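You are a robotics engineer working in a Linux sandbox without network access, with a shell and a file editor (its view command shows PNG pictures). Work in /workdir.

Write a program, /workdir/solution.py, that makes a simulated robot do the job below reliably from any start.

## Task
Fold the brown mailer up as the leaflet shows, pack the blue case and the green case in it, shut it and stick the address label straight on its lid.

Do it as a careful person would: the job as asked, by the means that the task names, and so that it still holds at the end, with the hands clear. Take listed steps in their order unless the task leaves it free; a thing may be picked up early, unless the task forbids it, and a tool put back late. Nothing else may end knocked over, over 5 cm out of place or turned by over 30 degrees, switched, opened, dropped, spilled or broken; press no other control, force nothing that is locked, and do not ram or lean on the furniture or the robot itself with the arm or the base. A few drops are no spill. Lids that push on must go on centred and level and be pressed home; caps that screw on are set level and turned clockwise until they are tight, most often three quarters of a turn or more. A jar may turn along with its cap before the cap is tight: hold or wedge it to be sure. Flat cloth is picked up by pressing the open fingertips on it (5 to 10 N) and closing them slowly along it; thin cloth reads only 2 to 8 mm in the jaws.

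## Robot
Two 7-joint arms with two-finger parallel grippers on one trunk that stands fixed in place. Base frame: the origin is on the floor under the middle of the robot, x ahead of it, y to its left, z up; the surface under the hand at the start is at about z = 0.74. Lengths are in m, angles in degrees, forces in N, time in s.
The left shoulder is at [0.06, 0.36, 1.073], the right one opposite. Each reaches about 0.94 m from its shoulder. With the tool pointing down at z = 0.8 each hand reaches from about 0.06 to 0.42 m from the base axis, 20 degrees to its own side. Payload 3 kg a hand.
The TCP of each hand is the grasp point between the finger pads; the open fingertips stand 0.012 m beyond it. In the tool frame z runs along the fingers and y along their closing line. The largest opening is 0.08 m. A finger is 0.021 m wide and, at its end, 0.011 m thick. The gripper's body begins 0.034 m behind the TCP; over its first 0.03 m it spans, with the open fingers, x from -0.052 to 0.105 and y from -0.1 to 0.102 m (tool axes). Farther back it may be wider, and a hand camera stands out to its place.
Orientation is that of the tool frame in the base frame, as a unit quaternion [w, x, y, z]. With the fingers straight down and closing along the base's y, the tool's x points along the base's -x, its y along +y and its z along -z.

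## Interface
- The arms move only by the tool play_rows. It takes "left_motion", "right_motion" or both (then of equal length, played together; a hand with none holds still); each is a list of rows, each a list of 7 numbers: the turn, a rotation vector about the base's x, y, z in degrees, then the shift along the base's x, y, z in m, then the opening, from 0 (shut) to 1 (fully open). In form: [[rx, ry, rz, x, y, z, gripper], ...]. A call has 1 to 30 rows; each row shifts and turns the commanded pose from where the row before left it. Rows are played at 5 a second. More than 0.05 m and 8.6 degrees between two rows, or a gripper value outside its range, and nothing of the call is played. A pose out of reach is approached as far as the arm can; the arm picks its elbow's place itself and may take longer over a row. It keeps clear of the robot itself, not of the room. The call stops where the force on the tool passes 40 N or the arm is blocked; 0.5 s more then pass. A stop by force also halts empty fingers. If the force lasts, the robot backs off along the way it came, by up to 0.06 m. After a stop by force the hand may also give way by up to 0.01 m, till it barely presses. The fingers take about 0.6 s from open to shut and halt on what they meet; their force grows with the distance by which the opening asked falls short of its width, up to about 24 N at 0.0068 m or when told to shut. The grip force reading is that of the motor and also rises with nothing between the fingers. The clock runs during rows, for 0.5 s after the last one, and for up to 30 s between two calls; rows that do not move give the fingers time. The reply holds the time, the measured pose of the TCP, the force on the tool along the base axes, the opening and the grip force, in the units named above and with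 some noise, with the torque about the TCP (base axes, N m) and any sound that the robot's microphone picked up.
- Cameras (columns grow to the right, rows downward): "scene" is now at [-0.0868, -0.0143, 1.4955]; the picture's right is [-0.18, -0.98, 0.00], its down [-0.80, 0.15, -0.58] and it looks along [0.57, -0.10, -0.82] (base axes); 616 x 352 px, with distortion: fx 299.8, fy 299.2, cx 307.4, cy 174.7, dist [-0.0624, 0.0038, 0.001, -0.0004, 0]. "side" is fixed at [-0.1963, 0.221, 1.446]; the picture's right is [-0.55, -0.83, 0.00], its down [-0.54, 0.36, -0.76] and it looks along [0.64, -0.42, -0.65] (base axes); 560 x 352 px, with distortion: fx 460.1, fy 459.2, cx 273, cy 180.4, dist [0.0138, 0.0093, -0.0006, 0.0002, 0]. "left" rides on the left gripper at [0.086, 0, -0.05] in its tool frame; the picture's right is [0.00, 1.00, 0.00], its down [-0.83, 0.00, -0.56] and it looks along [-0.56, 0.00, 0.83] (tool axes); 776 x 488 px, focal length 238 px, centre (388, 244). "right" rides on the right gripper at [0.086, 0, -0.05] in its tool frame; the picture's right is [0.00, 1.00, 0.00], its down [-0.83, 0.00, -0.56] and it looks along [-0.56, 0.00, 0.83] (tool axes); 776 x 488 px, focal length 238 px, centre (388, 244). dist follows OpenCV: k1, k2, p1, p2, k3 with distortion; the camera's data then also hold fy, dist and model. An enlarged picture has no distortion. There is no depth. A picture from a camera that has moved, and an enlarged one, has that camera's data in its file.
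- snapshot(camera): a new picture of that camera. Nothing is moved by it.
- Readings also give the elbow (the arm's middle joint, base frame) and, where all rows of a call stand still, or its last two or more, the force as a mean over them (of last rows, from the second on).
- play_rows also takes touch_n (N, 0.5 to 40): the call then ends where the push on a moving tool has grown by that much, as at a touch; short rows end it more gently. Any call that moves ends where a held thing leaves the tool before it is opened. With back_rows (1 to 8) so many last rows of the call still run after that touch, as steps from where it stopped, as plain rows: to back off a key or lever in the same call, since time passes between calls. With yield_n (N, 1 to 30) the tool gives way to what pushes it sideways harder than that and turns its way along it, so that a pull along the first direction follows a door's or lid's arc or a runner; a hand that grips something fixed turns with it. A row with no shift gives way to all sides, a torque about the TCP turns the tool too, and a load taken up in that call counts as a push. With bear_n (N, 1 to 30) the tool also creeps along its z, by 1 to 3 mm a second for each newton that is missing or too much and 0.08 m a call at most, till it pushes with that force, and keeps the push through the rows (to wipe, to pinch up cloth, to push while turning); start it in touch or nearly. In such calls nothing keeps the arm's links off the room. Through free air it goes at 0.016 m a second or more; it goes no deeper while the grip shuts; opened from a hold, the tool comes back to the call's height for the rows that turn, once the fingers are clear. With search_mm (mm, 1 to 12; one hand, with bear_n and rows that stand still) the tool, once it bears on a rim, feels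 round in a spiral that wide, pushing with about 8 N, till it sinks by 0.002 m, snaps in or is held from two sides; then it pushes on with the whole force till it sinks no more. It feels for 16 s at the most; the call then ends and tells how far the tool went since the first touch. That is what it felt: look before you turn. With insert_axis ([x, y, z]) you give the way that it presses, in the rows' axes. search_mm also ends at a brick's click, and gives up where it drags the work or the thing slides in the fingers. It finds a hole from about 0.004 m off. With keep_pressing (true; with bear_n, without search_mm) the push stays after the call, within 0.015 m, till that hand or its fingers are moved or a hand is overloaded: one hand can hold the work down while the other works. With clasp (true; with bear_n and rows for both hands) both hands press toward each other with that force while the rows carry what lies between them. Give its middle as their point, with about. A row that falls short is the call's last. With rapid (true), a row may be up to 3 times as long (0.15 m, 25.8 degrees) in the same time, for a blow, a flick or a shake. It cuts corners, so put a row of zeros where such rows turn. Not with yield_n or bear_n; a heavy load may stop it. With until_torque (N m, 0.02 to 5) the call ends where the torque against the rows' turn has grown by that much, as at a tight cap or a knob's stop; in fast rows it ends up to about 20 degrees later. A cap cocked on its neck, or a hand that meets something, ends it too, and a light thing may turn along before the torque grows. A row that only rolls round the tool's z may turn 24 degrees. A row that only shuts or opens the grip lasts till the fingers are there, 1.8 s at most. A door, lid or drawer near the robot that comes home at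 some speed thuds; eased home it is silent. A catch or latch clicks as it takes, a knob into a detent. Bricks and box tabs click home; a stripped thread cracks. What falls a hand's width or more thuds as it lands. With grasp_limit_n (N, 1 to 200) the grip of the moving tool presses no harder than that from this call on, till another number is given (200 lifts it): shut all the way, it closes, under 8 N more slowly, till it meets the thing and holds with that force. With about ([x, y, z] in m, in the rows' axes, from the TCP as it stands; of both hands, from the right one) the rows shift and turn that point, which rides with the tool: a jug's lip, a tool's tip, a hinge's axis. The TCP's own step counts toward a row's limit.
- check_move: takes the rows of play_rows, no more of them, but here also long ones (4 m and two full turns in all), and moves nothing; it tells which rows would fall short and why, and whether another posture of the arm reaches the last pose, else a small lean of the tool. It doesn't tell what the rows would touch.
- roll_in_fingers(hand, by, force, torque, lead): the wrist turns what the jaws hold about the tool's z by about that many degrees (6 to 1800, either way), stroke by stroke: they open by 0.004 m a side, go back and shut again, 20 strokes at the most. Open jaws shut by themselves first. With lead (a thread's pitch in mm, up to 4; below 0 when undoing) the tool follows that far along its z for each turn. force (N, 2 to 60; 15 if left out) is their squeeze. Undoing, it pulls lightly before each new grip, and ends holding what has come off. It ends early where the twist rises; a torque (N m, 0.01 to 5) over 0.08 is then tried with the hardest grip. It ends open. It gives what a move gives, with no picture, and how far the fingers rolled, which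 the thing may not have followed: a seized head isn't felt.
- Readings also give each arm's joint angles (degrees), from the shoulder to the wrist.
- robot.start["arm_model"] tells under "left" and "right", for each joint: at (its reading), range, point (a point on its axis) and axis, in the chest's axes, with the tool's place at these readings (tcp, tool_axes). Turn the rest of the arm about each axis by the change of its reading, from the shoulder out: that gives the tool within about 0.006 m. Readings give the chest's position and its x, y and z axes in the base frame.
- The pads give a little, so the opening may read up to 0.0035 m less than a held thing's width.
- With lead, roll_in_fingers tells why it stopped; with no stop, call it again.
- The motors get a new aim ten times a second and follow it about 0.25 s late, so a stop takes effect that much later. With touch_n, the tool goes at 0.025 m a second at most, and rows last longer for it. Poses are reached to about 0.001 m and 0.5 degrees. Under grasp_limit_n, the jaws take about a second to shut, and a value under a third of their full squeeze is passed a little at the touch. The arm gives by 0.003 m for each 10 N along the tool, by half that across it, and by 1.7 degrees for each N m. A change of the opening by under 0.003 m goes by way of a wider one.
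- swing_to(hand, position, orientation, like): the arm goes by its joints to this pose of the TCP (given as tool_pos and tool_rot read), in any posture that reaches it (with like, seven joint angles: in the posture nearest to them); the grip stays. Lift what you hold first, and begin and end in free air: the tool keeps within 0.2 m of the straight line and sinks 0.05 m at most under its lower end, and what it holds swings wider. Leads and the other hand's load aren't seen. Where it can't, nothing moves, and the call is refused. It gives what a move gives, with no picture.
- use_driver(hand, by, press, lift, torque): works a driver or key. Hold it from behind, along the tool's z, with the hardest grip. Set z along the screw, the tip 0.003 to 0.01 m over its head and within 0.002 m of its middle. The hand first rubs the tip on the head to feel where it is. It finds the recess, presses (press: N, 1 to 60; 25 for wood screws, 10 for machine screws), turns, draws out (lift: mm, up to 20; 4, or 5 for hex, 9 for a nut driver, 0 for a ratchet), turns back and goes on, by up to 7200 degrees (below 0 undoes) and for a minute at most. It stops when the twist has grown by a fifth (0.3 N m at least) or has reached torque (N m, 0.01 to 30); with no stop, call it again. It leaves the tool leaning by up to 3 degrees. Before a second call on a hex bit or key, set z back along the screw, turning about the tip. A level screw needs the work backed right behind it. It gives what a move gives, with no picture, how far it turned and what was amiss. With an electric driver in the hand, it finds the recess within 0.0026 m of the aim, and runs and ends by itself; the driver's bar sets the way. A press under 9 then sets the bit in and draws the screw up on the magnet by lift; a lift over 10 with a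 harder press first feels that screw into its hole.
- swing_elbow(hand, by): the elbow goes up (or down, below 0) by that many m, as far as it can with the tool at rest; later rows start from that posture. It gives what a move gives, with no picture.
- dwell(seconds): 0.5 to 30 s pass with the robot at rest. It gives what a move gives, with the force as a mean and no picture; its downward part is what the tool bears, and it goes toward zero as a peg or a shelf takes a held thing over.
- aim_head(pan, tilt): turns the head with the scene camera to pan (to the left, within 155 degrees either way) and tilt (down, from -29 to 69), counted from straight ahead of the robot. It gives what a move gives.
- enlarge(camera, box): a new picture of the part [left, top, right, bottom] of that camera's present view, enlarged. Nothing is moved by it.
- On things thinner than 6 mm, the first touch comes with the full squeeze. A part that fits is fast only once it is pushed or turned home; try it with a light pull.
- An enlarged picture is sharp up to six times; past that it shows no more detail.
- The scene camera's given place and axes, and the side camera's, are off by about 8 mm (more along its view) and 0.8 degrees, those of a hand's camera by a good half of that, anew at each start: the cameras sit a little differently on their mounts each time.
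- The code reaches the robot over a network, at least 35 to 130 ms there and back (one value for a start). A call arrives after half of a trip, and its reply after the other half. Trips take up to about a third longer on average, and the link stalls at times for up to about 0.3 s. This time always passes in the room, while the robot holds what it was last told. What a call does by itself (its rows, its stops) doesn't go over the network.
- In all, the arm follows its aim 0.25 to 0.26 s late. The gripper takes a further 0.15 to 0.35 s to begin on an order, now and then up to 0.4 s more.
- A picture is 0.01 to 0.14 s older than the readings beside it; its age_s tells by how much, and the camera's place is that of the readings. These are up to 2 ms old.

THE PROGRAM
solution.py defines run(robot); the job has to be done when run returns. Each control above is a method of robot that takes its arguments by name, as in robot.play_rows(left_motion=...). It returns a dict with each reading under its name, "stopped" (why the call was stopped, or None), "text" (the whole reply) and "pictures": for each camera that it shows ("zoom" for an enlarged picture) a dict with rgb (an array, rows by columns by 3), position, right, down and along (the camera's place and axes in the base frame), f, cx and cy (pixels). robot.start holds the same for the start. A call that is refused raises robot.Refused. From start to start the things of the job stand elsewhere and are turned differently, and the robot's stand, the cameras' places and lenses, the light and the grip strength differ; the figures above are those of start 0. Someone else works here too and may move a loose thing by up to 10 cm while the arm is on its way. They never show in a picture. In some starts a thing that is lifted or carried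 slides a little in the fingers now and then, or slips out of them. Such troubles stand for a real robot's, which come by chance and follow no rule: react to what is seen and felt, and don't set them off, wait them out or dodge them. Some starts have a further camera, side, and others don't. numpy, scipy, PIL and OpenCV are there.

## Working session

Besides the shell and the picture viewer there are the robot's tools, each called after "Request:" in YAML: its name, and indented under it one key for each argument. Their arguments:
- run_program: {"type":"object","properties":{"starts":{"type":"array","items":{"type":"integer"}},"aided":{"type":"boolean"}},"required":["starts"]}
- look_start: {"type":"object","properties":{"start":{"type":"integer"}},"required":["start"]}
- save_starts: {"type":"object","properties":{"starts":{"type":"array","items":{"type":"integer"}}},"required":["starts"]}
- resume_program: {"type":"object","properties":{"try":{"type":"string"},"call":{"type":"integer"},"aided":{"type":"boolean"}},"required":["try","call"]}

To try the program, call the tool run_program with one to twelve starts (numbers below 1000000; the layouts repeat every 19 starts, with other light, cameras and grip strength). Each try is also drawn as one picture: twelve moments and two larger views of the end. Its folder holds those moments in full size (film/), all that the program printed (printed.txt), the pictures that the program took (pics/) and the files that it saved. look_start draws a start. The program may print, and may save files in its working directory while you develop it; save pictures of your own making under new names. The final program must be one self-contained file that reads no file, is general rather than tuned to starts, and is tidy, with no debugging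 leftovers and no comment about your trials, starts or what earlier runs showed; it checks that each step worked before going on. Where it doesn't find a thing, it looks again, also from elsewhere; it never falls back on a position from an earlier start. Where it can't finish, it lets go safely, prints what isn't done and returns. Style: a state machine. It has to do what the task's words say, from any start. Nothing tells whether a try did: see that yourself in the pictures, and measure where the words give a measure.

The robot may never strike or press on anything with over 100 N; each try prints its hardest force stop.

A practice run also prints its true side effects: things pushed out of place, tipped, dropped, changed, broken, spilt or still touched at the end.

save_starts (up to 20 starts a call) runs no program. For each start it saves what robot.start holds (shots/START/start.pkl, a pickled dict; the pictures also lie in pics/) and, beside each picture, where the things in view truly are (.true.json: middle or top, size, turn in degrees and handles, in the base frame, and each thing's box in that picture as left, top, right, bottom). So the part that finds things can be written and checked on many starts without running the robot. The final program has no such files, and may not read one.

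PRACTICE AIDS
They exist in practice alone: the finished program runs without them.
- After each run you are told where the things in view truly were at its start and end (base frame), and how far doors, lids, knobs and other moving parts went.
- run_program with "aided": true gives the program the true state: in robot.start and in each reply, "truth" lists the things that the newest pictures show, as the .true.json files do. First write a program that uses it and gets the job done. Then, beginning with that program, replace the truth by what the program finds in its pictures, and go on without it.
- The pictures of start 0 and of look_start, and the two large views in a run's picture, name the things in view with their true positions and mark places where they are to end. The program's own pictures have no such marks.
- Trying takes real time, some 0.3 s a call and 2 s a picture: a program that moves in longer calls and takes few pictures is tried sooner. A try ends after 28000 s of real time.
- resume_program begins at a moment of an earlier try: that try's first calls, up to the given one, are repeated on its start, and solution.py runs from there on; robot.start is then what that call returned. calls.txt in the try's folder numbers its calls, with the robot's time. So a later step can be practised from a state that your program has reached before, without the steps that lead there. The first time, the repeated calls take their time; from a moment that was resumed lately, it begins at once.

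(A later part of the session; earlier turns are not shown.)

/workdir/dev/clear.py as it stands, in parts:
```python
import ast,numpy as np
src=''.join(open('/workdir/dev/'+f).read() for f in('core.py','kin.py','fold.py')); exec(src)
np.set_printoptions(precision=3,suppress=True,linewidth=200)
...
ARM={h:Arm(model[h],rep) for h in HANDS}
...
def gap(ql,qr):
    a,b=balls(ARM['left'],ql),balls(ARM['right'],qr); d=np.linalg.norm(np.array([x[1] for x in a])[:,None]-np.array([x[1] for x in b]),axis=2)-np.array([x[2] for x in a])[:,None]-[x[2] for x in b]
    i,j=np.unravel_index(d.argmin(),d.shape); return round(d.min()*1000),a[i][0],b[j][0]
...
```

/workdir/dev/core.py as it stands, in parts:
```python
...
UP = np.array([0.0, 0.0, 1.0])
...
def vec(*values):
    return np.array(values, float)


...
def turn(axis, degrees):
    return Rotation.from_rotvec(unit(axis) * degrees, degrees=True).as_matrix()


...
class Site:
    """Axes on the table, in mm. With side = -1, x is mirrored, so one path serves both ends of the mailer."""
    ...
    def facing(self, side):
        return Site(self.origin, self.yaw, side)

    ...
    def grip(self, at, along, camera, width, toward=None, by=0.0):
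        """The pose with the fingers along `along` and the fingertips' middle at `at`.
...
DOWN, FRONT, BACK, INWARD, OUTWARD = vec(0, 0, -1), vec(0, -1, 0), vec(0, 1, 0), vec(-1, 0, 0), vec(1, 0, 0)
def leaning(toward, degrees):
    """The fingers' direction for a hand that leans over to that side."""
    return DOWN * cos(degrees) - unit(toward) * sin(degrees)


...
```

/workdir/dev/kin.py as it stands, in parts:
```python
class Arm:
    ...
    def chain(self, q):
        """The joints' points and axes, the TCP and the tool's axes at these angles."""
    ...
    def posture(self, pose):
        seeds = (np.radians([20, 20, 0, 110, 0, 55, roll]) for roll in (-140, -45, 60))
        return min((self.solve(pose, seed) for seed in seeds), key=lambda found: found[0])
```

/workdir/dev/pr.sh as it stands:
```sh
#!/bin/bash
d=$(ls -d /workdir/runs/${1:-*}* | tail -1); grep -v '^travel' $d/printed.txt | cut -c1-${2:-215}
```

Request:
resume_program:
  try: "043_start8"
  call: 177
  aided: true

```text
start 8: the program ran to its end; ended at 449 s after 133 calls; force stops 2, the hardest at 40 N; side effects: none; picture: runs/044_start8/film.png
truly, at the start (base frame, m): brown mailer middle [0.528, -0.121, 0.741], turned -104.0 degrees; case middle [0.734, 0.2, 0.748], turned 80.0 degrees; brown mailer inside top [0.532, -0.122, 0.743], turned -104.0 degrees; case middle [0.669, 0.064, 0.748], turned -111.0 degrees; address label middle [0.65, -0.473, 0.815], turned -63.0 degrees; brown mailer left inner wall middle [0.571, 0.051, 0.741], turned to -0.0 degrees (shut 90.0, open 0.0); guide pin middle [0.54, 0.315, 0.792], turned -90.0 degrees; brown mailer left wall top middle [0.563, 0.02, 0.741], turned to -0.0 degrees (shut 90.0, open 0.0); small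 black plate middle [0.655, 0.325, 0.76], turned -90.0 degrees; guide pin middle [0.49, 0.315, 0.792], turned -90.0 degrees; brown mailer left outer wall middle [0.555, -0.011, 0.741], turned to -0.0 degrees (shut 90.0, open 0.0); brown mailer left back ear middle [0.623, -0.042, 0.741], turned to 0.0 degrees (shut 90.0, open 0.0); pin block middle [0.515, 0.315, 0.752], turned -90.0 degrees; brown mailer right inner wall middle [0.486, -0.292, 0.741], turned to -0.0 degrees (shut 90.0, open 0.0); brown mailer right wall top middle [0.494, -0.261, 0.741], turned to -0.0 degrees (shut 90.0, open 0.0); brown mailer right back ear middle [0.575, -0.235, 0.741], turned to 0.0 degrees (shut 90.0, open 0.0)
truly, at the end (base frame, m): brown mailer middle [0.508, -0.072, 0.741], turned -77.0 degrees; case middle [0.74, 0.211, 0.748], turned 76.0 degrees; brown mailer inside top [0.512, -0.071, 0.743], turned -77.0 degrees; case middle [0.693, 0.119, 0.748], turned -117.0 degrees; address label middle [0.65, -0.473, 0.815], turned -63.0 degrees; brown mailer left wall top middle [0.477, 0.069, 0.742], turned to 1.1 degrees (shut 90.0, open 0.0); brown mailer right front ear middle [0.477, -0.181, 0.767], turned to -1.3 degrees (shut 90.0, open 0.0); brown mailer left outer wall middle [0.484, 0.038, 0.742], turned to 0.5 degrees (shut 90.0, open 0.0); brown mailer left inner wall middle [0.47, 0.1, 0.744], turned to 1.2 degrees (shut 90.0, open 0.0); brown mailer left front ear middle [0.456, -0.001, 0.774], turned to 86.9 degrees (shut 90.0, open 0.0); brown mailer right outer wall middle [0.533, -0.182, 0.742], turned to 0.5 degrees (shut 90.0, open 0.0); brown mailer left back ear middle [0.558, 0.041, 0.742], turned to 0.3 degrees (shut 90.0, open 0.0); brown mailer front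 wall middle [0.455, -0.084, 0.769], turned to 71.9 degrees (shut 90.0, open 0.0); brown mailer right wall top middle [0.54, -0.214, 0.742], turned to 1.2 degrees (shut 90.0, open 0.0); brown mailer right back ear middle [0.601, -0.154, 0.742], turned to 1.3 degrees (shut 90.0, open 0.0); brown mailer right inner wall middle [0.546, -0.244, 0.744], turned to 1.2 degrees (shut 90.0, open 0.0)
truly, parts that move: brown mailer left inner wall turns from 90 (shut) to 0 (open) degrees: -0 at the start, -0 to -0 on the way, -0 at the end; brown mailer left wall top turns from 90 (shut) to 0 (open) degrees: -0 at the start, -0 to -0 on the way, 0 at the end; brown mailer left outer wall turns from 90 (shut) to 0 (open) degrees: -0 at the start, -0 to -0 on the way, 0 at the end; brown mailer left back ear turns from 90 (shut) to 0 (open) degrees: 0 at the start, 0 to 0 on the way, 0 at the end; brown mailer right inner wall turns from 90 (shut) to 0 (open) degrees: -0 at the start, -0 to -0 on the way, 0 at the end; brown mailer right wall top turns from 90 (shut) to 0 (open) degrees: -0 at the start, -0 to -0 on the way, 0 at the end; brown mailer right back ear turns from 90 (shut) to 0 (open) degrees: 0 at the start, 0 to 0 on the way, 0 at the end; brown mailer front wall turns from 90 (shut) to 0 (open) degrees: 0 at the start, 0 to 0 on the way, 0 at the end
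 35.7] e[-1.3 -0.2  0.7] F[-1.   0.  -0.1] T[-0.7  3.1  1. ] w30.1  | lfe=87 riw=1 rfe=-1 lwt=1 rbe=1 fw=74 liw=1 @[0. 0. 2.] -0 0
SIDE     t=387 l p[-79.2  -4.9  92.9] e[0.8 1.1 0.9] F[ 0.5  0.2 -0.3] T[0.1 1.  0. ] w30.1  | riw=1 lfe=87 rfe=-1 rbe=1 lwt=1 fw=74 liw=1 @[0. 0. 2.] -0 0
travel   t=393 l p[-127.4   -0.1  142.3] e[-0.5 -0.1  0.3] F[-0.4  0.1  0.5] T[-1.3 -2.9  3. ] w54.0 q[ 16  19   3 137 106  61  24] elbow[ 23.  30. 135.] 
hold     t=401 l p[-88.1   2.   67.4] e[1.2 2.  5. ] F[-0.7  4.3 16.7] T[-52.1 -16.3  -3. ] w53.9 
travel   t=410 r p[220.8 -25.1 101.4] e[-0.7 -1.1 -0.6] F[ 0.7  1.  -0.3] T[-1.7  3.2 -1. ] w0.0 q[ 13  11  -4 145   2  24  91] elbow[ 20. -34. 137.] 
landed   t=414 r p[221.1 -24.5  11.4] e[-0.4 -0.5  1. ] F[-0.3  0.3  3.3] T[ 2.9 -1.3 -1. ] w0.0 
met      t=418 r p[213.7 -23.6  12.8] e[1.1 0.4 0.8] F[ 3.6  0.4 -1.2] T[-1.1 -0.9 -4. ] w0.0 
70       t=422 r p[173.9 -25.3  70.5] e[ 0.  -1.3  0.2] F[-0.2  0.1 -0.7] T[1.3 2.9 1. ] w0.0  | lfe=92 riw=1 rwt=1 lwt=1 rfe=-1 fw=88 liw=1 @[-3. -5.  2.] 2 0
creased  t=424 r p[225.1 -23.6  62.3] e[0.4 0.4 0.3] F[ 0.4 -0.6 -0.5] T[-0.8  2.1 -1. ] w0.0  | lfe=92 riw=1 lwt=1 rwt=1 fw=88 liw=1 rfe=-1 @[-3. -5.  2.] 2 0
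travel   t=429 r p[234.4  -5.5 120.9] e[-0.3  0.5 -1.1] F[-0.4  0.7  0.5] T[-1.1 -0.8  2. ] w0.0 q[  2  12   2 138  32  35 -30] elbow[ 21. -35. 136.] 
up       t=437 r p[120.   -7.3  79.5] e[-1.8 -1.3  0.6] F[ 0.5  0.  -0.5] T[-0.1 -1.  -2. ] w74.0  | lfe=92 rfe=-1 lwt=1 rwt=1 liw=1 riw=1 rbe=1 fw=72 @[ 7. -4.  1.] 4 0
flat     t=439 r p[74.3 -6.3 59. ] e[-0.4 -0.3 -0. ] F[-0.3  0.1  0.4] T[-3.3 -1.6 -2. ] w50.3  | lfe=90 rfe=-1 lwt=1 fw=72 liw=1 rwt=1 rbe=1 @[ 7. -4.  1.] 4 0
down     t=442 r p[64.3 -5.4 35.8] e[-0.7  0.6  0.8] F[ 0.4  0.  -0.1] T[1.1 0.8 2. ] w44.4  | lfe=89 rfe=-1 lwt=1 fw=72 rwt=1 liw=1 rbe=1 @[ 7. -4.  1.] 4 0
shut     t=445 r p[80.6 -6.  35.4] e[0.6 0.  0.4] F[-1.   0.2  0. ] T[ 2.1  0.7 -1. ] w0.1  | rfe=-1 lfe=89 lwt=1 rwt=1 fw=72 rbe=1 liw=1 riw=1 @[ 8. -4.  1.] 4 0
opened   t=446 r p[80.6 -6.  35.3] e[0.6 0.  0.3] F[-1.   0.2 -0.5] T[-0.8  1.1  1. ] w30.0  | rfe=-1 lfe=89 lwt=1 rwt=1 fw=72 rbe=1 liw=1 riw=1 @[ 8. -4.  1.] 4 0
SIDE     t=448 r p[80.  -6.7 92.3] e[-0.  -0.7  0.3] F[-0.3 -0.2  0. ] T[-3.8  1.6  0. ] w30.0  | lfe=88 lwt=1 rfe=-1 liw=1 fw=72 rwt=1 rbe=1 @[ 8. -4.  1.] 5 0
END      t=449 r p[79.9 -6.3 92. ] e[-0.1 -0.3  0. ] F[-0.5  0.2  0.2] T[-1.   0.1  1. ] w30.0  | lwt=1 rfe=-1 liw=1 lfe=87 fw=72 rwt=1 rbe=1 riw=1 @[ 8. -4.  1.] 5 0
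```

```bash
cd /workdir/dev; ./pr.sh 044 230 | head -40
```

```text
swept    t=280 r p[ 77.8 -56.9  37.7] e[2.2 0.2 0.1] F[ 4.1 -0.7  2.3] T[ 10.   -0.3 -19. ] w45.8  | rfe=13 fw=96 @[-38.  17.   1.] -1 0
squeezed t=283 r p[ 78.4 -47.6  37.3] e[ 2.8  1.  -0.3] F[ 3.3 -0.7  3.6] T[  6.2   5.8 -12. ] w9.5  | rfe=5 fw=91 @[-38.  17.   1.] -1 0
EAR      t=286 r p[156.6 -39.1  67.3] e[-1.4  0.5 -0.8] F[ 0.3 -0.   1.1] T[ 0.9 -4.   1. ] w51.6  | fw=74 @[-41.  30.   1.] 5 0
swept    t=292 r p[74.9 57.1 38.8] e[-0.7  0.   1.2] F[0.1 0.1 0.2] T[ 2.  -0.2 -1. ] w45.5  | fw=74 @[0. 0. 1.] 0 0
squeezed t=295 r p[74.5 47.7 38.4] e[-1.1 -0.9  0.8] F[-0.3 -0.2  0. ] T[-1.   0.1  1. ] w8.6  | fw=73 @[0. 0. 1.] 0 0
EAR      t=298 r p[156.4  38.4  67.8] e[-1.6 -1.2 -0.3] F[-0.2 -0.3  1. ] T[-2.5  4.3  2. ] w51.5  | fw=68 rfe=-1 @[0. 0. 1.] 0 0
hold     t=314 r p[144.2   1.4  16.9] e[1.2 1.4 7.1] F[-0.6 -7.6 23.7] T[-21.3  -9.5  -2. ] w63.5 
swept    t=326 l p[-76.5 -57.8  37.3] e[-0.9 -0.7 -0.3] F[-1.  -0.7 -0.2] T[-1.8 -6.8  6. ] w46.0  | lfe=132 riw=1 rfe=-1 fw=72 rbe=1 liw=1 @[7. 5. 2.] -1 0
squeezed t=328 l p[-75.4 -48.2  39.5] e[0.2 0.4 1.9] F[-2.7  0.7  3.3] T[7.3 2.1 7. ] w9.5  | lfe=160 riw=1 rfe=-1 fw=78 rbe=1 liw=1 @[6. 4. 2.] 0 0
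EAR      t=332 l p[-157.6  -39.7   68.5] e[ 0.4 -0.1  0.4] F[ 0.1 -0.4 -0.3] T[1.2 1.9 1. ] w52.0  | riw=1 rfe=-1 liw=1 rbe=1 lfe=87 fw=74 @[6. 4. 2.] -1 0
swept    t=338 l p[-75.9  55.5  36.4] e[-0.3 -1.6 -1.2] F[-1.4  0.4 -0.1] T[1.2 1.9 3. ] w45.7  | riw=1 rfe=-1 rbe=1 lfe=87 @[0. 0. 2.] -0 0
squeezed t=340 l p[-76.1  48.9  39. ] e[-0.5  0.3  1.4] F[-0.5 -0.6 -0.9] T[-1.3 -2.9  2. ] w9.9  | riw=1 rfe=-1 lfe=87 rbe=1 @[0. 0. 2.] -0 0
EAR      t=344 l p[-161.2   38.6   69.4] e[-3.2 -1.   1.3] F[ 0.4  1.5 -0.8] T[ 0.1  1.  -1. ] w51.4  | riw=1 rfe=-1 liw=1 rbe=1 lfe=87 @[0. 0. 2.] -0 0
landed   t=354 l p[-220.9  -21.7   11.6] e[0.6 2.3 0.7] F[0.3 0.5 2.2] T[3.2 1.7 0. ] w0.0 
met      t=358 l p[-215.   -23.6   12.5] e[-1.   0.4  0.3] F[-3.5 -1.5 -1.2] T[-1.6  4.2  1. ] w0.0 
70       t=362 l p[-175.4  -24.7   72.5] e[-0.3 -0.7  2. ] F[ 0.3 -0.6 -0.7] T[ 2.9 -1.3  2. ] w0.0  | riw=1 rfe=-1 liw=1 lwt=1 rbe=1 lfe=87 fw=74 @[0. 0. 2.] -0 0
creased  t=364 l p[-227.8  -22.8   61. ] e[-1.9  1.2 -1.2] F[-0.6  0.2 -0.9] T[0.1 1.  0. ] w0.0  | riw=1 rfe=-1 liw=1 rbe=1 lwt=1 lfe=87 fw=74 rlw=1 @[-1.  0.  2.] -0 0
up       t=376 l p[-120.2   -6.6   79.2] e[ 1.5 -0.6  0.3] F[0.3 0.5 1.2] T[4.3 2.5 3. ] w74.1  | riw=1 lfe=87 rfe=-1 lwt=1 rbe=1 liw=1 fw=74 @[0. 0. 2.] -0 0
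flat     t=379 l p[-74.1  -4.8  60.2] e[0.6 1.2 1.2] F[ 0.2 -0.7 -0.6] T[ 1.2  1.9 -2. ] w49.9  | riw=1 lfe=87 rfe=-1 rbe=1 lwt=1 fw=74 liw=1 @[0. 0. 2.] -0 0
down     t=381 l p[-65.   -5.8  35.3] e[-0.   0.2  0.3] F[ 0.3 -0.  -0.3] T[-5.5 -4.4 -3. ] w44.2  | lfe=87 riw=1 rfe=-1 fw=74 rbe=1 lwt=1 @[0. 0. 2.] -0 0
shut     t=384 l p[-81.1  -5.9  35.5] e[-1.1  0.1  0.5] F[-0.1  0.1  2. ] T[0.4 4.  2. ] w2.2  | lfe=89 riw=1 rfe=-1 lwt=1 rbe=1 fw=74 liw=1 @[0. 0. 2.] -0 0
opened   t=385 l p[-81.3  -6.2  35.7] e[-1.3 -0.2  0.7] F[-1.   0.  -0.1] T[-0.7  3.1  1. ] w30.1  | lfe=87 riw=1 rfe=-1 lwt=1 rbe=1 fw=74 liw=1 @[0. 0. 2.] -0 0
SIDE     t=387 l p[-79.2  -4.9  92.9] e[0.8 1.1 0.9] F[ 0.5  0.2 -0.3] T[0.1 1.  0. ] w30.1  | riw=1 lfe=87 rfe=-1 rbe=1 lwt=1 fw=74 liw=1 @[0. 0. 2.] -0 0
hold     t=401 l p[-88.1   2.   67.4] e[1.2 2.  5. ] F[-0.7  4.3 16.7] T[-52.1 -16.3  -3. ] w53.9 
landed   t=414 r p[221.1 -24.5  11.4] e[-0.4 -0.5  1. ] F[-0.3  0.3  3.3] T[ 2.9 -1.3 -1. ] w0.0 
met      t=418 r p[213.7 -23.6  12.8] e[1.1 0.4 0.8] F[ 3.6  0.4 -1.2] T[-1.1 -0.9 -4. ] w0.0 
70       t=422 r p[173.9 -25.3  70.5] e[ 0.  -1.3  0.2] F[-0.2  0.1 -0.7] T[1.3 2.9 1. ] w0.0  | lfe=92 riw=1 rwt=1 lwt=1 rfe=-1 fw=88 liw=1 @[-3. -5.  2.] 2 0
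creased  t=424 r p[225.1 -23.6  62.3] e[0.4 0.4 0.3] F[ 0.4 -0.6 -0.5] T[-0.8  2.1 -1. ] w0.0  | lfe=92 riw=1 lwt=1 rwt=1 fw=88 liw=1 rfe=-1 @[-3. -5.  2.] 2 0
up       t=437 r p[120.   -7.3  79.5] e[-1.8 -1.3  0.6] F[ 0.5  0.  -0.5] T[-0.1 -1.  -2. ] w74.0  | lfe=92 rfe=-1 lwt=1 rwt=1 liw=1 riw=1 rbe=1 fw=72 @[ 7. -4.  1.] 4 0
flat     t=439 r p[74.3 -6.3 59. ] e[-0.4 -0.3 -0. ] F[-0.3  0.1  0.4] T[-3.3 -1.6 -2. ] w50.3  | lfe=90 rfe=-1 lwt=1 fw=72 liw=1 rwt=1 rbe=1 @[ 7. -4.  1.] 4 0
down     t=442 r p[64.3 -5.4 35.8] e[-0.7  0.6  0.8] F[ 0.4  0.  -0.1] T[1.1 0.8 2. ] w44.4  | lfe=89 rfe=-1 lwt=1 fw=72 rwt=1 liw=1 rbe=1 @[ 7. -4.  1.] 4 0
shut     t=445 r p[80.6 -6.  35.4] e[0.6 0.  0.4] F[-1.   0.2  0. ] T[ 2.1  0.7 -1. ] w0.1  | rfe=-1 lfe=89 lwt=1 rwt=1 fw=72 rbe=1 liw=1 riw=1 @[ 8. -4.  1.] 4 0
opened   t=446 r p[80.6 -6.  35.3] e[0.6 0.  0.3] F[-1.   0.2 -0.5] T[-0.8  1.1  1. ] w30.0  | rfe=-1 lfe=89 lwt=1 rwt=1 fw=72 rbe=1 liw=1 riw=1 @[ 8. -4.  1.] 4 0
SIDE     t=448 r p[80.  -6.7 92.3] e[-0.  -0.7  0.3] F[-0.3 -0.2  0. ] T[-3.8  1.6  0. ] w30.0  | lfe=88 lwt=1 rfe=-1 liw=1 fw=72 rwt=1 rbe=1 @[ 8. -4.  1.] 5 0
END      t=449 r p[79.9 -6.3 92. ] e[-0.1 -0.3  0. ] F[-0.5  0.2  0.2] T[-1.   0.1  1. ] w30.0  | lwt=1 rfe=-1 liw=1 lfe=87 fw=72 rwt=1 rbe=1 riw=1 @[ 8. -4.  1.] 5 0
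```

View /workdir/runs/044_start8/film.png

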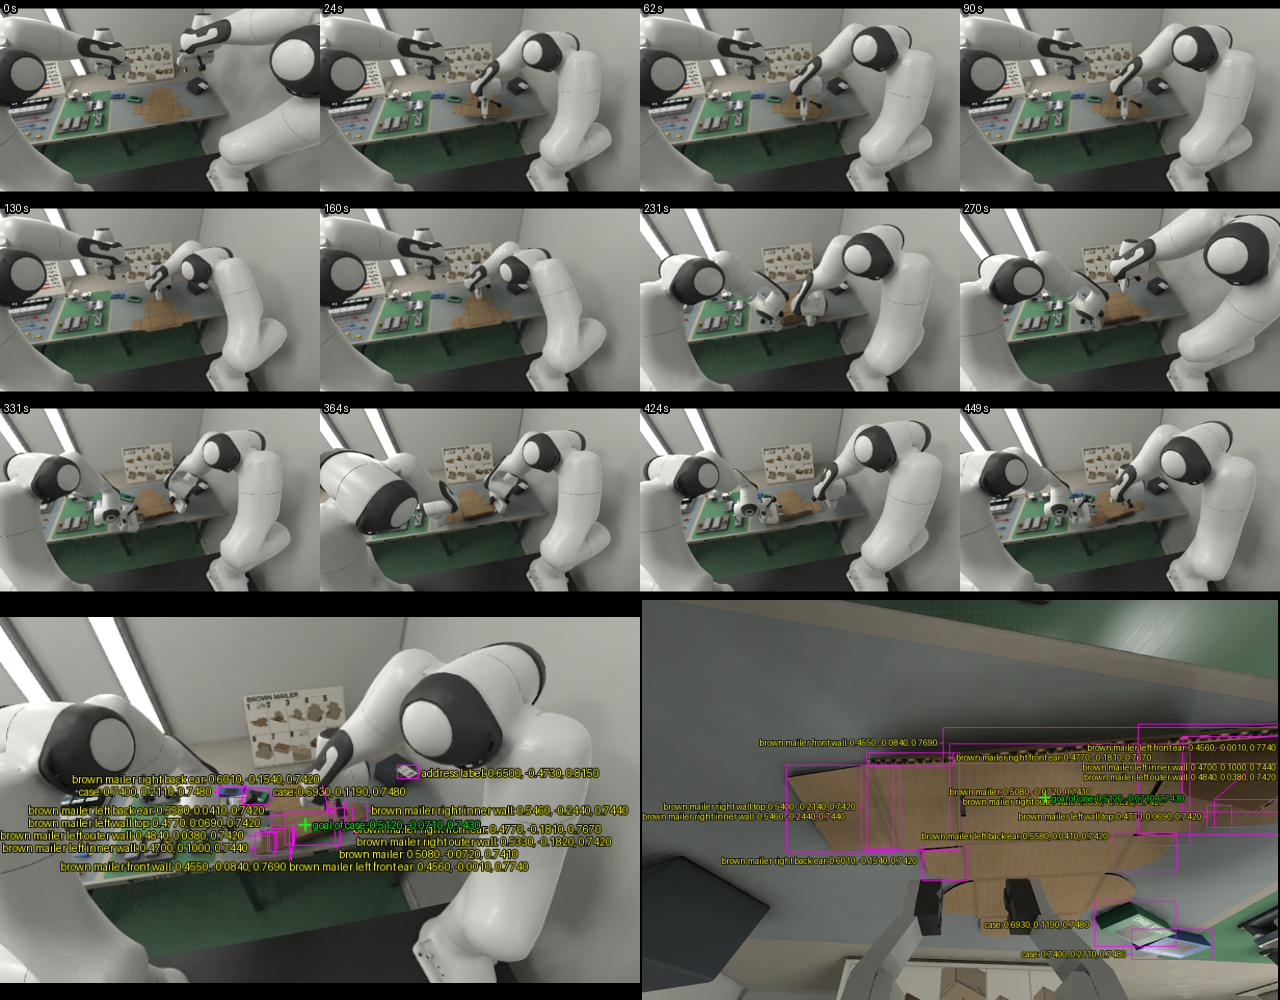

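```bash
cd /workdir/dev; ./pr.sh 036 200 | head -50; grep -l "insert_axis" e1*.py e2*.py; ls -la --time-style=+%H:%M e1[5-9].py e2*.py ../runs/03[4-9]* -d | awk '{print $6,$7}' | sort
```

```text
hold     t=13 l p[-142.3    0.6   17.3] e[0.7 0.6 8.8] F[-1.6 -8.4 29.2] T[-25.4  15.3  -1. ] w64.1 
inner grip 3 z14.8 in-0.9 up-0.7 w61.9 F5.1/0.3 -> in-0.2 up11.5 w58.5 F0.3/0.5           t=32  | lwt=-1 liw=1 @[-1. -0.  2.] 0 0
inner grip 5 z13.3 in-3.4 up0.2 w60.2 F6.6/0.1 -> in-3.0 up13.2 w54.0 F8.1/1.7           t=51  | lwt=-1 riw=7 liw=2 rwt=6 @[-1. -0.  2.] 0 0
inner pad 4 z15.2 in4.0 up-0.5 w78.9 F5.1/0.6 -> in5.4 up10.7 w78.6 F2.8/0.5           t=65  | lwt=-1 riw=2 liw=2 rwt=3 row=4 @[0. 0. 2.] 0 0
["right joints allow a turn about the tool's z of: [240.0, -190.0]"]
inner side 4 z12.9 in3.4 up-0.2 w29.9 F3.9/0.0 -> in4.3 up11.3 w30.0 F2.6/0.1           t=82  | lwt=-1 liw=2 riw=3 rwt=3 row=4 @[0. 0. 2.] 0 0
holder   t=84 l p[-143.3    1.3   17.3] e[-2.9  3.9  8.8] F[-4.1 -2.6 26.7] T[-40.5  17.7 -10. ] w64.1 
FAIL grip it found no way there; nothing moved
FAIL grip it found no way there; nothing moved
FAIL pad it found no way there; nothing moved
["right joints allow a turn about the tool's z of: [110.0, -310.0]"]
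front side 4 z12.6 in3.7 up-0.7 w29.7 F3.2/0.4 -> in7.8 up11.8 w29.7 F2.3/-2.3           t=108  | liw=2 fw=1 @[-0.  1.  2.] 0 0
holder   t=110 l p[-144.     1.8   17.5] e[-2.7  4.7  9. ] F[-1.4 -1.7 26.3] T[-32.7  15.5   3. ] w64.1 
tuck  grip 3 z13.1 in-2.7 up1.6 w63.2 F4.3/1.4 -> in0.1 up13.1 w41.0 F0.2/0.9           t=132  | lwt=-1 liw=2 fw=1 @[ 0. -1.  2.] -0 0
tuck  grip 5 z14.5 in-2.8 up-1.1 w61.5 F6.6/-0.3 -> in-1.8 up11.2 w61.5 F5.8/0.8           t=149  | lwt=-1 liw=2 lid=2 bw=2 fw=1 @[ 0. -1.  2.] -1 0
tuck  pad 4 z15.5 in4.0 up-2.3 w77.6 F3.4/0.7 -> in4.4 up11.1 w77.7 F4.0/0.2           t=164  | lwt=-1 liw=2 lid=2 bw=2 fw=1 @[0. 0. 2.] 0 0
["right joints allow a turn about the tool's z of: [280.0, -70.0]"]
tuck  side 4 z12.2 in3.2 up0.0 w29.9 F3.6/0.6 -> in2.9 up11.4 w29.9 F6.0/-1.0           t=182  | lwt=-1 liw=2 lid=2 bw=2 fw=1 @[0. 0. 2.] 0 0
holder   t=184 l p[-141.7    2.1   18.4] e[-0.1  3.9  9.9] F[-1.2 -2.6 27.8] T[-31.   12.9 -10. ] w64.1 
e20.py
06:27 e2.py
08:14 e15.py
08:21 e16.py
08:24 e17.py
08:36 ../runs/034_start8
08:38 e18.py
08:42 ../runs/035_start27
08:42 ../runs/035_start8
08:55 e20.py
09:00 ../runs/036_start8
09:02 e19.py
09:08 ../runs/037_start8
09:16 e21.py
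09:23 ../runs/038_start8
09:28 ../runs/039_start8
09:29 e23.py
09:42 e22.py
10:11 e24.py
```

```bash
cd /workdir/dev; cat e20.py; ./pr.sh 037 200 | head -30; ls /workdir/runs/044_start8/pics | head -80 | tr '\n' ' '
```

```text
def here(side=1): truth('right' if side>0 else 'left'); return locate('scene').facing(side)
def trial(H,F,S,flap,cam,kind,f,first):
    h='right'; out=S.vector(flap.outward); inw=(-out).tolist()
    if kind=='side': pose=S.grip(flap.at(flap.length+5+9,0)*[1,0 if flap is INNER_WALL else 1,1],DOWN,flap.outward,30)
    else: pose=S.grip(flap.at(flap.length+5,.6),leaning(flap.outward,3),cam,78,flap.outward,39)
    F.travel(S,pose.raised(18),60 if first else 18)
    F.land(h,pose); z=S.local(H.measured(h).p)[2]; fz=H.force(h)[2]
    H.move(h,H.aim[h].raised(GIVE*fz+.3),rest=1)
    p0=H.measured(h).p
    if kind=='grip': o=dict(grasp_limit_n=f); H.move(h,H.aim[h].opened(40),**o)
    else: o=dict(bear_n=f,insert_axis=inw); H.move(h,H.aim[h],rest=8,**o)
    def st(): return 'in%.1f up%.1f w%.1f F%.1f/%.1f'%(-(H.measured(h).p-p0)@out*1000,(H.measured(h).p-p0)[2]*1000,H.width(h),H.force(h)@out,H.force(h)[2])
    a=st()
    if first and kind!='grip': print([l for l in H.reply['text'].split('\n') if not l.startswith(('clock','left_','right_','chest','head'))])
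    s=H.play({h:[H.aim[h].raised(13)]},step=1.5,**o)
    print(flap.name[:5],kind,f,'z%.1f'%z,a,'->',st(),s or '',end=' '); note('',None,'right')
    H.move(h,H.aim[h].shifted(out*.008).opened(78 if kind!='side' else 30),grasp_limit_n=200,rest=1); H.move(h,H.aim[h].raised(15))
def main(H,F,S):
    F.hold_flap(here(-1))
    for flap,cam in((INNER_WALL,FRONT),(FRONT_WALL,OUTWARD),(TUCK_FLAP,OUTWARD)):
        for i,(kind,f) in enumerate((('grip',3),('grip',5),('pad',4),('side',4))):
            try: trial(H,F,here(),flap,cam,kind,f,i in(0,3))
            except (Trouble,H.robot.Refused) as e: print('FAIL',kind,str(e)[:200]); H.move('right',H.aim['right'].raised(50))
        note('holder','left')
hold     t=13 l p[-142.1    0.3   17.3] e[1.  0.3 8.1] F[ 0.4 -9.9 27.1] T[-17.9  14.1   4. ] w64.0 
landed   t=22 r p[ 25.6 -72.4  15.1] e[-0.4 -1.1  1. ] F[0.8 0.6 3.3] T[-17.7   4.9   0. ] w80.0 
met      t=25 r p[ 27.  -62.9  14.7] e[ 1.  -1.4 -0.4] F[ 0.9 -4.5  2.4] T[-24.3  -6.   -1. ] w80.0 
45       t=29 r p[ 26.3 -43.3  55. ] e[ 0.3 -0.2 -1.1] F[-0.5  0.1 -0.1] T[ 0.2 -1.   0. ] w80.0  | liw=1 @[-0.  2.  2.] 0 0
RETRY the front wall slipped off the finger
landed   t=38 r p[ 27.  -71.3  14.7] e[ 1.  -0.1  1.1] F[-0.7  1.7  3.6] T[-19.4   3.5   1. ] w80.0 
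met      t=42 r p[ 26.1 -63.6  12.4] e[ 0.1 -1.1 -2.3] F[ 0.8 -3.6  3.3] T[-21.1  -2.1   0. ] w80.0 
45       t=45 r p[ 27.5 -47.2  52.6] e[ 1.5 -3.2 -3.1] F[ 1.6 -8.5 -0.2] T[-13.4  -4.3  19. ] w80.0  | lwt=8 low=5 fw=5 liw=2 @[-6. 15. 31.] 5 14
set      t=47 r p[ 26.5 -72.7  18.9] e[ 0.5 -0.2  0.2] F[-0.5 -0.7 -0.4] T[-2.4  1.5  3. ] w80.0  | liw=2 @[-2. 16.  2.] 5 0
met      t=50 r p[ 25.8 -56.   18.5] e[-0.2  0.1 -0.2] F[-0.6  0.5  0. ] T[-0.7  2.9  1. ] w80.0 
60       t=53 r p[ 26.2 -29.8  52.7] e[ 0.2 -0.7  0. ] F[ 0.2 -0.4  0.8] T[-0.2  1.   1. ] w80.0  | liw=2 @[-3. 15.  2.] 5 0
RETRY the front wall slipped off the finger
landed   t=60 r p[ 24.4 -71.1  12.8] e[-1.6  0.2  1.3] F[0.3 0.6 4.4] T[-23.1  -7.6   1. ] w80.0 
met      t=64 r p[ 25.  -60.8  14.6] e[-1.  -1.3  1.8] F[ 0.1 -4.4  1.1] T[-6.4  2.   1. ] w80.0 
45       t=67 r p[ 27.1 -43.6  53.4] e[ 1.1 -2.6 -0.4] F[ 3.6 -9.4 -0.4] T[-11.2  -5.8  24. ] w80.0  | lwt=7 low=6 fw=7 lbe=2 @[-6. 16. 29.] 6 14
set      t=69 r p[ 26.4 -68.8  18. ] e[0.4 0.7 1.2] F[-0.6  0.   0.2] T[-0.4 -4.1 -1. ] w80.0  | lfe=1 lbe=1 llw=1 @[-1. 15.  2.] 6 0
met      t=72 r p[ 25.1 -53.8  19.8] e[-0.9 -0.1  3. ] F[-0.1 -0.4 -0.4] T[ 0.2 -1.  -2. ] w80.0 
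60       t=75 r p[ 25.4 -26.6  54.5] e[-0.6  0.   3.7] F[-1.4  0.1  0.1] T[-0.7 -2.1  0. ] w80.0  | lfe=1 lbe=1 @[-1. 15.  2.] 5 0
RETRY the front wall slipped off the finger
TROUBLE gave up ["right joints allow a turn about the tool's z of: [70.0, -80.0]"]
trouble  t=76 l p[-141.7    1.1   17.7] e[-1.   6.2  8.5] F[ 0.9  4.2 27.1] T[-31.   10.4  31. ] w63.9 
trouble  t=76 r p[ 25.3 -26.9 102.9] e[-0.7 -0.3  2.1] F[-0.3  1.2 -0.9] T[-0.5  3.  -3. ] w80.0  | lfe=1 lbe=1 llw=1 @[-1. 15.  2.] 5 0
211_scene.json 211_scene.png 212_right.json 212_right.png 213_scene.json 213_scene.png 219_right.json 219_right.png 221_right.json 221_right.png 225_scene.json 225_scene.png 226_zoom.json 226_zoom.png 227_right.json 227_right.png 228_scene.json 228_scene.png 231_right.json 231_right.png 233_right.json 233_right.png 236_zoom.json 236_zoom.png 238_right.json 238_right.png 239_scene.json 239_scene.png 247_left.json 247_left.png 248_scene.json 248_scene.png 254_left.json 254_left.png 256_left.json 256_left.png 260_zoom.json 260_zoom.png 261_left.json 261_left.png 262_scene.json 262_scene.png 265_left.json 265_left.png 267_left.json 267_left.png 270_zoom.json 270_zoom.png 271_left.json 271_left.png 272_scene.json 272_scene.png 281_left.json 281_left.png 284_left.json 284_left.png 285_left.json 285_left.png 286_scene.json 286_scene.png 292_left.json 292_left.png 294_left.json 294_left.png 296_left.json 296_left.png 299_left.json 299_left.png 301_left.json 301_left.png 303_zoom.json 303_zoom.png 305_left.json 305_left.png 306_scene.json 306_scene.png 315_right.json 315_right.png 316_scene.json 316_scene.png 
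```

```bash
cd /workdir/runs; head -3 044*/calls.txt; wc -l 04[34]*/calls.txt; paste <(cut -c1-60 043*/calls.txt) <(cut -c1-60 044*/calls.txt) | awk 'NR<8 || NR%12==0' | head -24; ls 044* ; cd ../dev; ./pr.sh 043 170 | head -42
```

```text
1 0.2 s snapshot
2 0.3 s snapshot
3 0.5 s snapshot
  240 043_start8/calls.txt
  310 044_start8/calls.txt
  550 total
1 0.2 s snapshot	1 0.2 s snapshot
2 0.3 s snapshot	2 0.3 s snapshot
3 0.5 s snapshot	3 0.5 s snapshot
4 2.5 s swing_to	4 2.5 s swing_to
5 3.6 s play_rows	5 3.6 s play_rows
6 5.4 s play_rows	6 5.4 s play_rows
7 7.2 s play_rows	7 7.2 s play_rows
12 18.3 s play_rows	12 18.1 s play_rows
24 34.6 s play_rows	24 35.9 s play_rows
36 61.6 s play_rows	36 61.7 s play_rows
48 78.2 s play_rows	48 77.8 s play_rows
60 96.5 s play_rows	60 95.7 s play_rows
72 111.3 s snapshot	72 110.3 s snapshot
84 136.0 s play_rows	84 136.0 s play_rows
96 150.4 s play_rows	96 150.9 s play_rows
108 172.5 s snapshot	108 172.5 s snapshot
120 193.6 s play_rows	120 193.4 s play_rows
132 212.9 s play_rows	132 213.0 s play_rows
144 230.5 s play_rows	144 230.8 s play_rows
156 239.9 s swing_to	156 240.2 s swing_to
168 254.8 s play_rows	168 255.4 s play_rows
180 274.9 s snapshot	180 269.8 s snapshot
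192 292.2 s snapshot	192 286.4 s enlarge
204 308.2 s enlarge	204 299.6 s snapshot
calls.txt
film
film.png
pics
printed.txt
solution.py
sq[51.  3.] -1.4 t=19 r p[ 26.1 -68.4  13.8] e[ 0.1 -0.6  4.6] F[ 2.2 -3.9 15.2] T[41.2 -4.2  1. ] w71.0 
rocked   t=24 r p[ 24.8 -53.3  31.5] e[-1.2  5.3  2.6] F[-1.   5.6 15.8] T[52.2  5.7  9. ] w52.9 
set      t=29  | fw=6 @[-1. -2.  2.] -0 0
RETRY the front wall slipped off the finger
sq[36. 10.] -2.5 t=52 r p[ 25.1 -68.9  13.8] e[-0.9 -1.1  4.2] F[ 1.3 -5.  14.1] T[42.5 -4.7  4. ] w69.9 
rocked   t=56 r p[ 24.3 -54.2  32.8] e[-1.7  4.3  3.8] F[ 1.1  0.6 20.9] T[73.7 10.5 28. ] w64.0 
set      t=62  | fw=19 @[-1.  3.  2.] 0 0
sq[24.] -1.5 t=80 r p[ 25.9 -67.6  14.3] e[-0.1  0.2  4.7] F[ 0.9 -4.  15.5] T[40.5 -5.4 -1. ] w52.9 
rocked   t=84 r p[ 25.  -55.4  30.2] e[-1.   3.7  3.8] F[ 0.6  0.4 19.7] T[63.8  0.4  5. ] w49.3 
LEFT TOOL row 2 of 2 w 46.8
set      t=91 ['stopped in row 2 (right hand): the held thing left the tool; the commanded pose is now the measured oneclock: 86.8'] | fw=24 @[-1.  8.  2.] -0 0
under    t=98 r p[ 26.1 -78.4  27.4] e[ 0.1  0.5 -0.4] F[ 0.2  0.4 -0.6] T[2.7 1.7 2. ] w46.2  | fw=24 @[0. 0. 2.] -0 0
taken    t=102 r p[ 25.  -70.5  51.3] e[-1.   0.2 -0.3] F[-0.2 -0.9  1.3] T[17.7 -4.9 -2. ] w2.3  | fw=62 @[0. 0. 2.] -0 1
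upright  t=105 r p[ 25.8 -45.1  60.7] e[-0.2  0.5  1.2] F[-0.3 -0.5  0.9] T[16.7 -5.1 -6. ] w2.3  | fw=86 bw=2 @[0. 2. 3.] -0 2
loose    t=111 r p[  50.  -157.1   88.6] e[ 0.1  0.5 -0.9] F[0.6 0.5 0.3] T[0.5 2.2 3. ] w50.0  | fw=47 @[  7. -74.   2.] 15 0
sq[-6.] 1.9 t=132 r p[  9.9 211.7  13.6] e[-0.1  3.3  3.9] F[ 0.5  2.1 13.3] T[-43.   -1.4  -1. ] w61.9 
rocked   t=136 r p[  9.1 197.5  26. ] e[-0.9 -3.7  3. ] F[ 2.  -4.3 14.7] T[-33.1  -3.5  -2. ] w32.0 
set      t=141  | tuck=2 @[ 0. 10.  2.] 0 0
RETRY the tuck flap slipped off the finger
sq[1.] 2.5 t=162 r p[ 10.1 212.8  14. ] e[0.1 4.7 4.5] F[ 0.3  2.2 15.3] T[-45.   -1.2   4. ] w63.5 
rocked   t=166 r p[  8.6 198.1  31.6] e[-1.4 -1.4  5.9] F[ 3.4 -3.7 20.1] T[-79.    0.4   0. ] w58.6 
set      t=172  | tuck=17 @[-2. -2.  2.] -0 0
sq[41. -6.] 2.5 t=195 r p[  8.7 211.6  13.5] e[-1.3  3.5  4.8] F[ 1.   2.2 16.2] T[-45.1  -4.1   1. ] w62.9 
rocked   t=199 r p[  8.6 197.2  30.8] e[-1.4 -2.2  4.9] F[ 3.2 -5.4 17.4] T[-65.1  -4.7   2. ] w52.9 
set      t=204  | tuck=28 @[ -1. -11.   2.] -0 0
hold     t=219 l p[-143.4   -0.4   17.6] e[-0.4 -0.4  8. ] F[-2.5 -5.  26.7] T[-20.7  17.4   2. ] w63.8 
90       t=227 r p[ 28.6 -59.6  58.1] e[ 0.5 -1.5 -1.2] F[ 0.3 -1.7  0.6] T[-2.  1.  5.] w0.0  | liw=1 fw=85 @[0. 3. 2.] 0 0
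over     t=230 r p[ 27.4 -20.6  41.2] e[-0.6  1.6  5.5] F[ 0.1 -1.2 10.8] T[13.9 -7.2  1. ] w0.0  | lwt=-1 fw=140 liw=1 lfe=-5 rfe=-5 @[0. 3. 1.] 0 0
15N      t=232 r p[ 27.9 -19.2  39.7] e[-0.2  3.   4.3] F[-1.1  1.  14.3] T[12.9 -7.2  3. ] w0.0  | lwt=-1 fw=142 liw=1 lfe=-11 rfe=-11 @[0. 3. 1.] 0 0
26N      t=234 r p[ 27.3 -17.4  34.6] e[-0.8  4.8  6.6] F[ 2.   3.4 22. ] T[ 24.7 -17.4   1. ] w0.0  | lwt=-1 fw=147 liw=1 lfe=-21 rfe=-21 @[0. 3. 1.] 0 0
FRONT    t=236 r p[ 28.  -73.3  74. ] e[-0.1 -0.7 -3.8] F[-0.5 -0.1  0.8] T[1.1 3.  0. ] w0.0  | lwt=-1 liw=1 fw=82 lfe=-6 rfe=-6 @[0. 3. 2.] 0 0
RETRY the right hand was stopped: stopped (right hand): the arm was blocked; the commanded pose is now the measured one
pad      t=249 r p[ 11.3 209.6  19.1] e[-0.8 -0.4  1.8] F[0.2 0.7 0.5] T[0. 2. 3.] w59.7  | tuck=28 liw=1 lfe=-6 fw=82 @[0. 0. 2.] 0 0
60       t=252 r p[ 12.6 186.3  40.7] e[0.5 0.7 1.4] F[2.2 3.3 2. ] T[ 7.1  2.9 -4. ] w59.9  | tuck=57 liw=1 lfe=-6 @[-1. -3.  2.] 0 0
pinch    t=261 r p[ 10.4 189.   43.2] e[-1.7 -2.2  1.1] F[-1.6 -2.   2.2] T[-22.1  -3.6   0. ] w4.1  | tuck=85 lfe=-6 fw=82 @[ 2. -5.  2.] 0 0
90       t=265 r p[ 12.   44.3 187.7] e[-0.1  0.3  0.5] F[-3.6  1.8  0.7] T[ 18.7  37.7 -41. ] w2.4  | tuck=3 lfe=-6 lid=7 bw=82 fw=82 @[ 4. -7.  2.] -1 0
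over     t=269 r p[ 10.1 -95.3  96.8] e[-1.9  1.8  1.9] F[0.8 2.7 4.2] T[ 26.1   5.5 -11. ] w2.1  | tuck=-67 lbe=-7 lid=28 lfe=-6 fw=61 rfe=-6 @[ 4. -4.  2.] 0 0
BACK     t=274 r p[ 12.4  59.3 230.3] e[ 0.4 -0.4 -0.1] F[0.3 0.8 0. ] T[-1.  2.  1.] w40.1  | tuck=-13 lfe=-6 lid=11 bw=72 fw=65 @[ 5. -0.  2.] 1 0
swept    t=285 r p[ 77.3 -47.7  38.5] e[1.7 0.4 0.9] F[4.5 0.8 1.4] T[  1.9  -3.1 -19. ] w45.9  | lfe=-7 rfe=9 fw=97 rwt=1 llw=2 @[-19.  28.   1.] 5 0
squeezed t=289 r p[ 77.4 -48.1  38.7] e[1.8 0.5 1.1] F[3.5 1.2 3.1] T[ 17.7  -9.6 -12. ] w9.8  | lfe=-6 rfe=12 fw=94 rwt=1 llw=2 @[-19.  28.   1.] 5 0
EAR      t=292 r p[158.2 -39.7  67.9] e[ 0.2 -0.1 -0.2] F[-1.2  0.1  0.2] T[-0.9  2.   3. ] w52.6  | lfe=-6 rfe=9 rwt=1 llw=1 fw=82 @[-18.  33.   2.] 7 0
swept    t=302 r p[79.1 47.5 38.8] e[ 3.5 -0.6  1.2] F[9.7 0.4 2.2] T[-4.8 45.4  7. ] w46.9  | lwt=1 rbe=132 lfe=-9 rlw=9 bw=78 rwt=1 lid=8 @[-3. -8.  5.] -3 2
```

```bash
cd /workdir/dev
cat > c1.py <<'E'
exec(open('/workdir/dev/clear.py').read())
import kin_patch
E
cat > c1.py <<'E'
src=open('/workdir/dev/clear.py').read()
for q3,w3 in((0,.6),(25,.6),(40,.6)):
    exec(src.replace("exec(src)","exec(src.replace('easy = np.radians([0, 0, 0,','easy = np.radians([0, 0, %d,'))"%q3))
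    print('q3',q3)
    for bx,by in((.28,-.03),(.28,-.12),(.45,-.03),(.45,-.12),(.57,-.08)):
        S=Site(vec(bx,by,.74),-90); L=S.facing(-1); o=[]
        for lean in(25,33):
            ql=ARM['left'].posture(L.grip((138,0,6.7),leaning(OUTWARD,lean),OUTWARD,64))[1]; el=ARM['left'].chain(ql)[0][3]
            for p in(S.grip((26,-70,40),leaning(OUTWARD,10),OUTWARD,0),S.grip((10,60,130),leaning(OUTWARD,10),OUTWARD,0),S.grip((10,210,10),leaning(OUTWARD,10),OUTWARD,0),S.grip((10,-90,100),turn(OUTWARD,10)@leaning(OUTWARD,10),OUTWARD,0),S.grip((60,0,20),DOWN,FRONT,0)):
                qr=ARM['right'].posture(p)[1]; o.append(gap(ql,qr)[0])
            o.append('|')
        qe=ARM['right'].posture(S.grip((150,50,60),leaning(OUTWARD,62),UP,0))[1]
        print(bx,by,*o,'elbows',el.round(2),ARM['right'].chain(qr)[0][3].round(2),ARM['right'].chain(qe)[0][3].round(2),np.degrees(qe).round())
E
python c1.py
```

```text
q3 0
0.28 -0.03 69 64 50 104 73 | 99 98 87 134 84 | elbows [0.19 0.25 1.35] [ 0.1  -0.19  1.35] [ 0.22 -0.35  1.36] [  3.  14.   3. 162.  94.  61.   4.]
0.28 -0.12 4 54 38 45 14 | 45 94 63 75 48 | elbows [0.16 0.2  1.34] [ 0.12 -0.22  1.36] [ 0.22 -0.39  1.36] [-10.  15.  -3. 161.  75.  64.   4.]
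0.45 -0.03 121 142 144 136 73 | 131 90 78 125 84 | elbows [0.25 0.26 1.32] [ 0.22 -0.24  1.33] [ 0.28 -0.35  1.32] [  0.  27.   3. 136.  83.  61.  20.]
0.45 -0.12 99 142 141 138 73 | 131 152 152 149 84 | elbows [0.34 0.38 1.23] [ 0.23 -0.28  1.34] [ 0.27 -0.4   1.32] [-11.  27.   2. 135.  72.  65.  20.]
0.57 -0.08 83 61 89 82 67 | 121 80 91 116 84 | elbows [0.3  0.27 1.27] [ 0.28 -0.26  1.3 ] [ 0.32 -0.39  1.27] [ -7.  38.   5. 113.  71.  65.  32.]
q3 25
0.28 -0.03 69 64 50 104 73 | 99 98 87 134 84 | elbows [0.19 0.25 1.35] [ 0.1  -0.19  1.35] [ 0.22 -0.35  1.36] [  3.  14.   3. 162.  94.  61.   4.]
0.28 -0.12 4 54 38 45 14 | 45 94 63 75 48 | elbows [0.16 0.2  1.34] [ 0.12 -0.22  1.36] [ 0.22 -0.39  1.36] [-10.  15.  -3. 161.  75.  64.   4.]
0.45 -0.03 121 142 144 136 73 | 131 90 78 125 84 | elbows [0.25 0.26 1.32] [ 0.22 -0.24  1.33] [ 0.28 -0.35  1.32] [  0.  27.   3. 136.  83.  61.  20.]
0.45 -0.12 99 142 141 138 73 | 131 152 152 149 84 | elbows [0.34 0.38 1.23] [ 0.23 -0.28  1.34] [ 0.27 -0.4   1.32] [-11.  27.   2. 135.  72.  65.  20.]
0.57 -0.08 83 61 89 82 67 | 121 80 91 116 84 | elbows [0.3  0.27 1.27] [ 0.28 -0.26  1.3 ] [ 0.32 -0.39  1.27] [ -7.  38.   5. 113.  71.  65.  32.]
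q3 40
0.28 -0.03 69 64 50 104 73 | 99 98 87 134 84 | elbows [0.19 0.25 1.35] [ 0.1  -0.19  1.35] [ 0.22 -0.35  1.36] [  3.  14.   3. 162.  94.  61.   4.]
0.28 -0.12 4 54 38 45 14 | 45 94 63 75 48 | elbows [0.16 0.2  1.34] [ 0.12 -0.22  1.36] [ 0.22 -0.39  1.36] [-10.  15.  -3. 161.  75.  64.   4.]
0.45 -0.03 121 142 144 136 73 | 131 90 78 125 84 | elbows [0.25 0.26 1.32] [ 0.22 -0.24  1.33] [ 0.28 -0.35  1.32] [  0.  27.   3. 136.  83.  61.  20.]
0.45 -0.12 99 142 141 138 73 | 131 152 152 149 84 | elbows [0.34 0.38 1.23] [ 0.23 -0.28  1.34] [ 0.27 -0.4   1.32] [-11.  27.   2. 135.  72.  65.  20.]
0.57 -0.08 83 61 89 82 67 | 121 80 91 116 84 | elbows [0.3  0.27 1.27] [ 0.28 -0.26  1.3 ] [ 0.32 -0.39  1.27] [ -7.  38.   5. 113.  71.  65.  32.]
```

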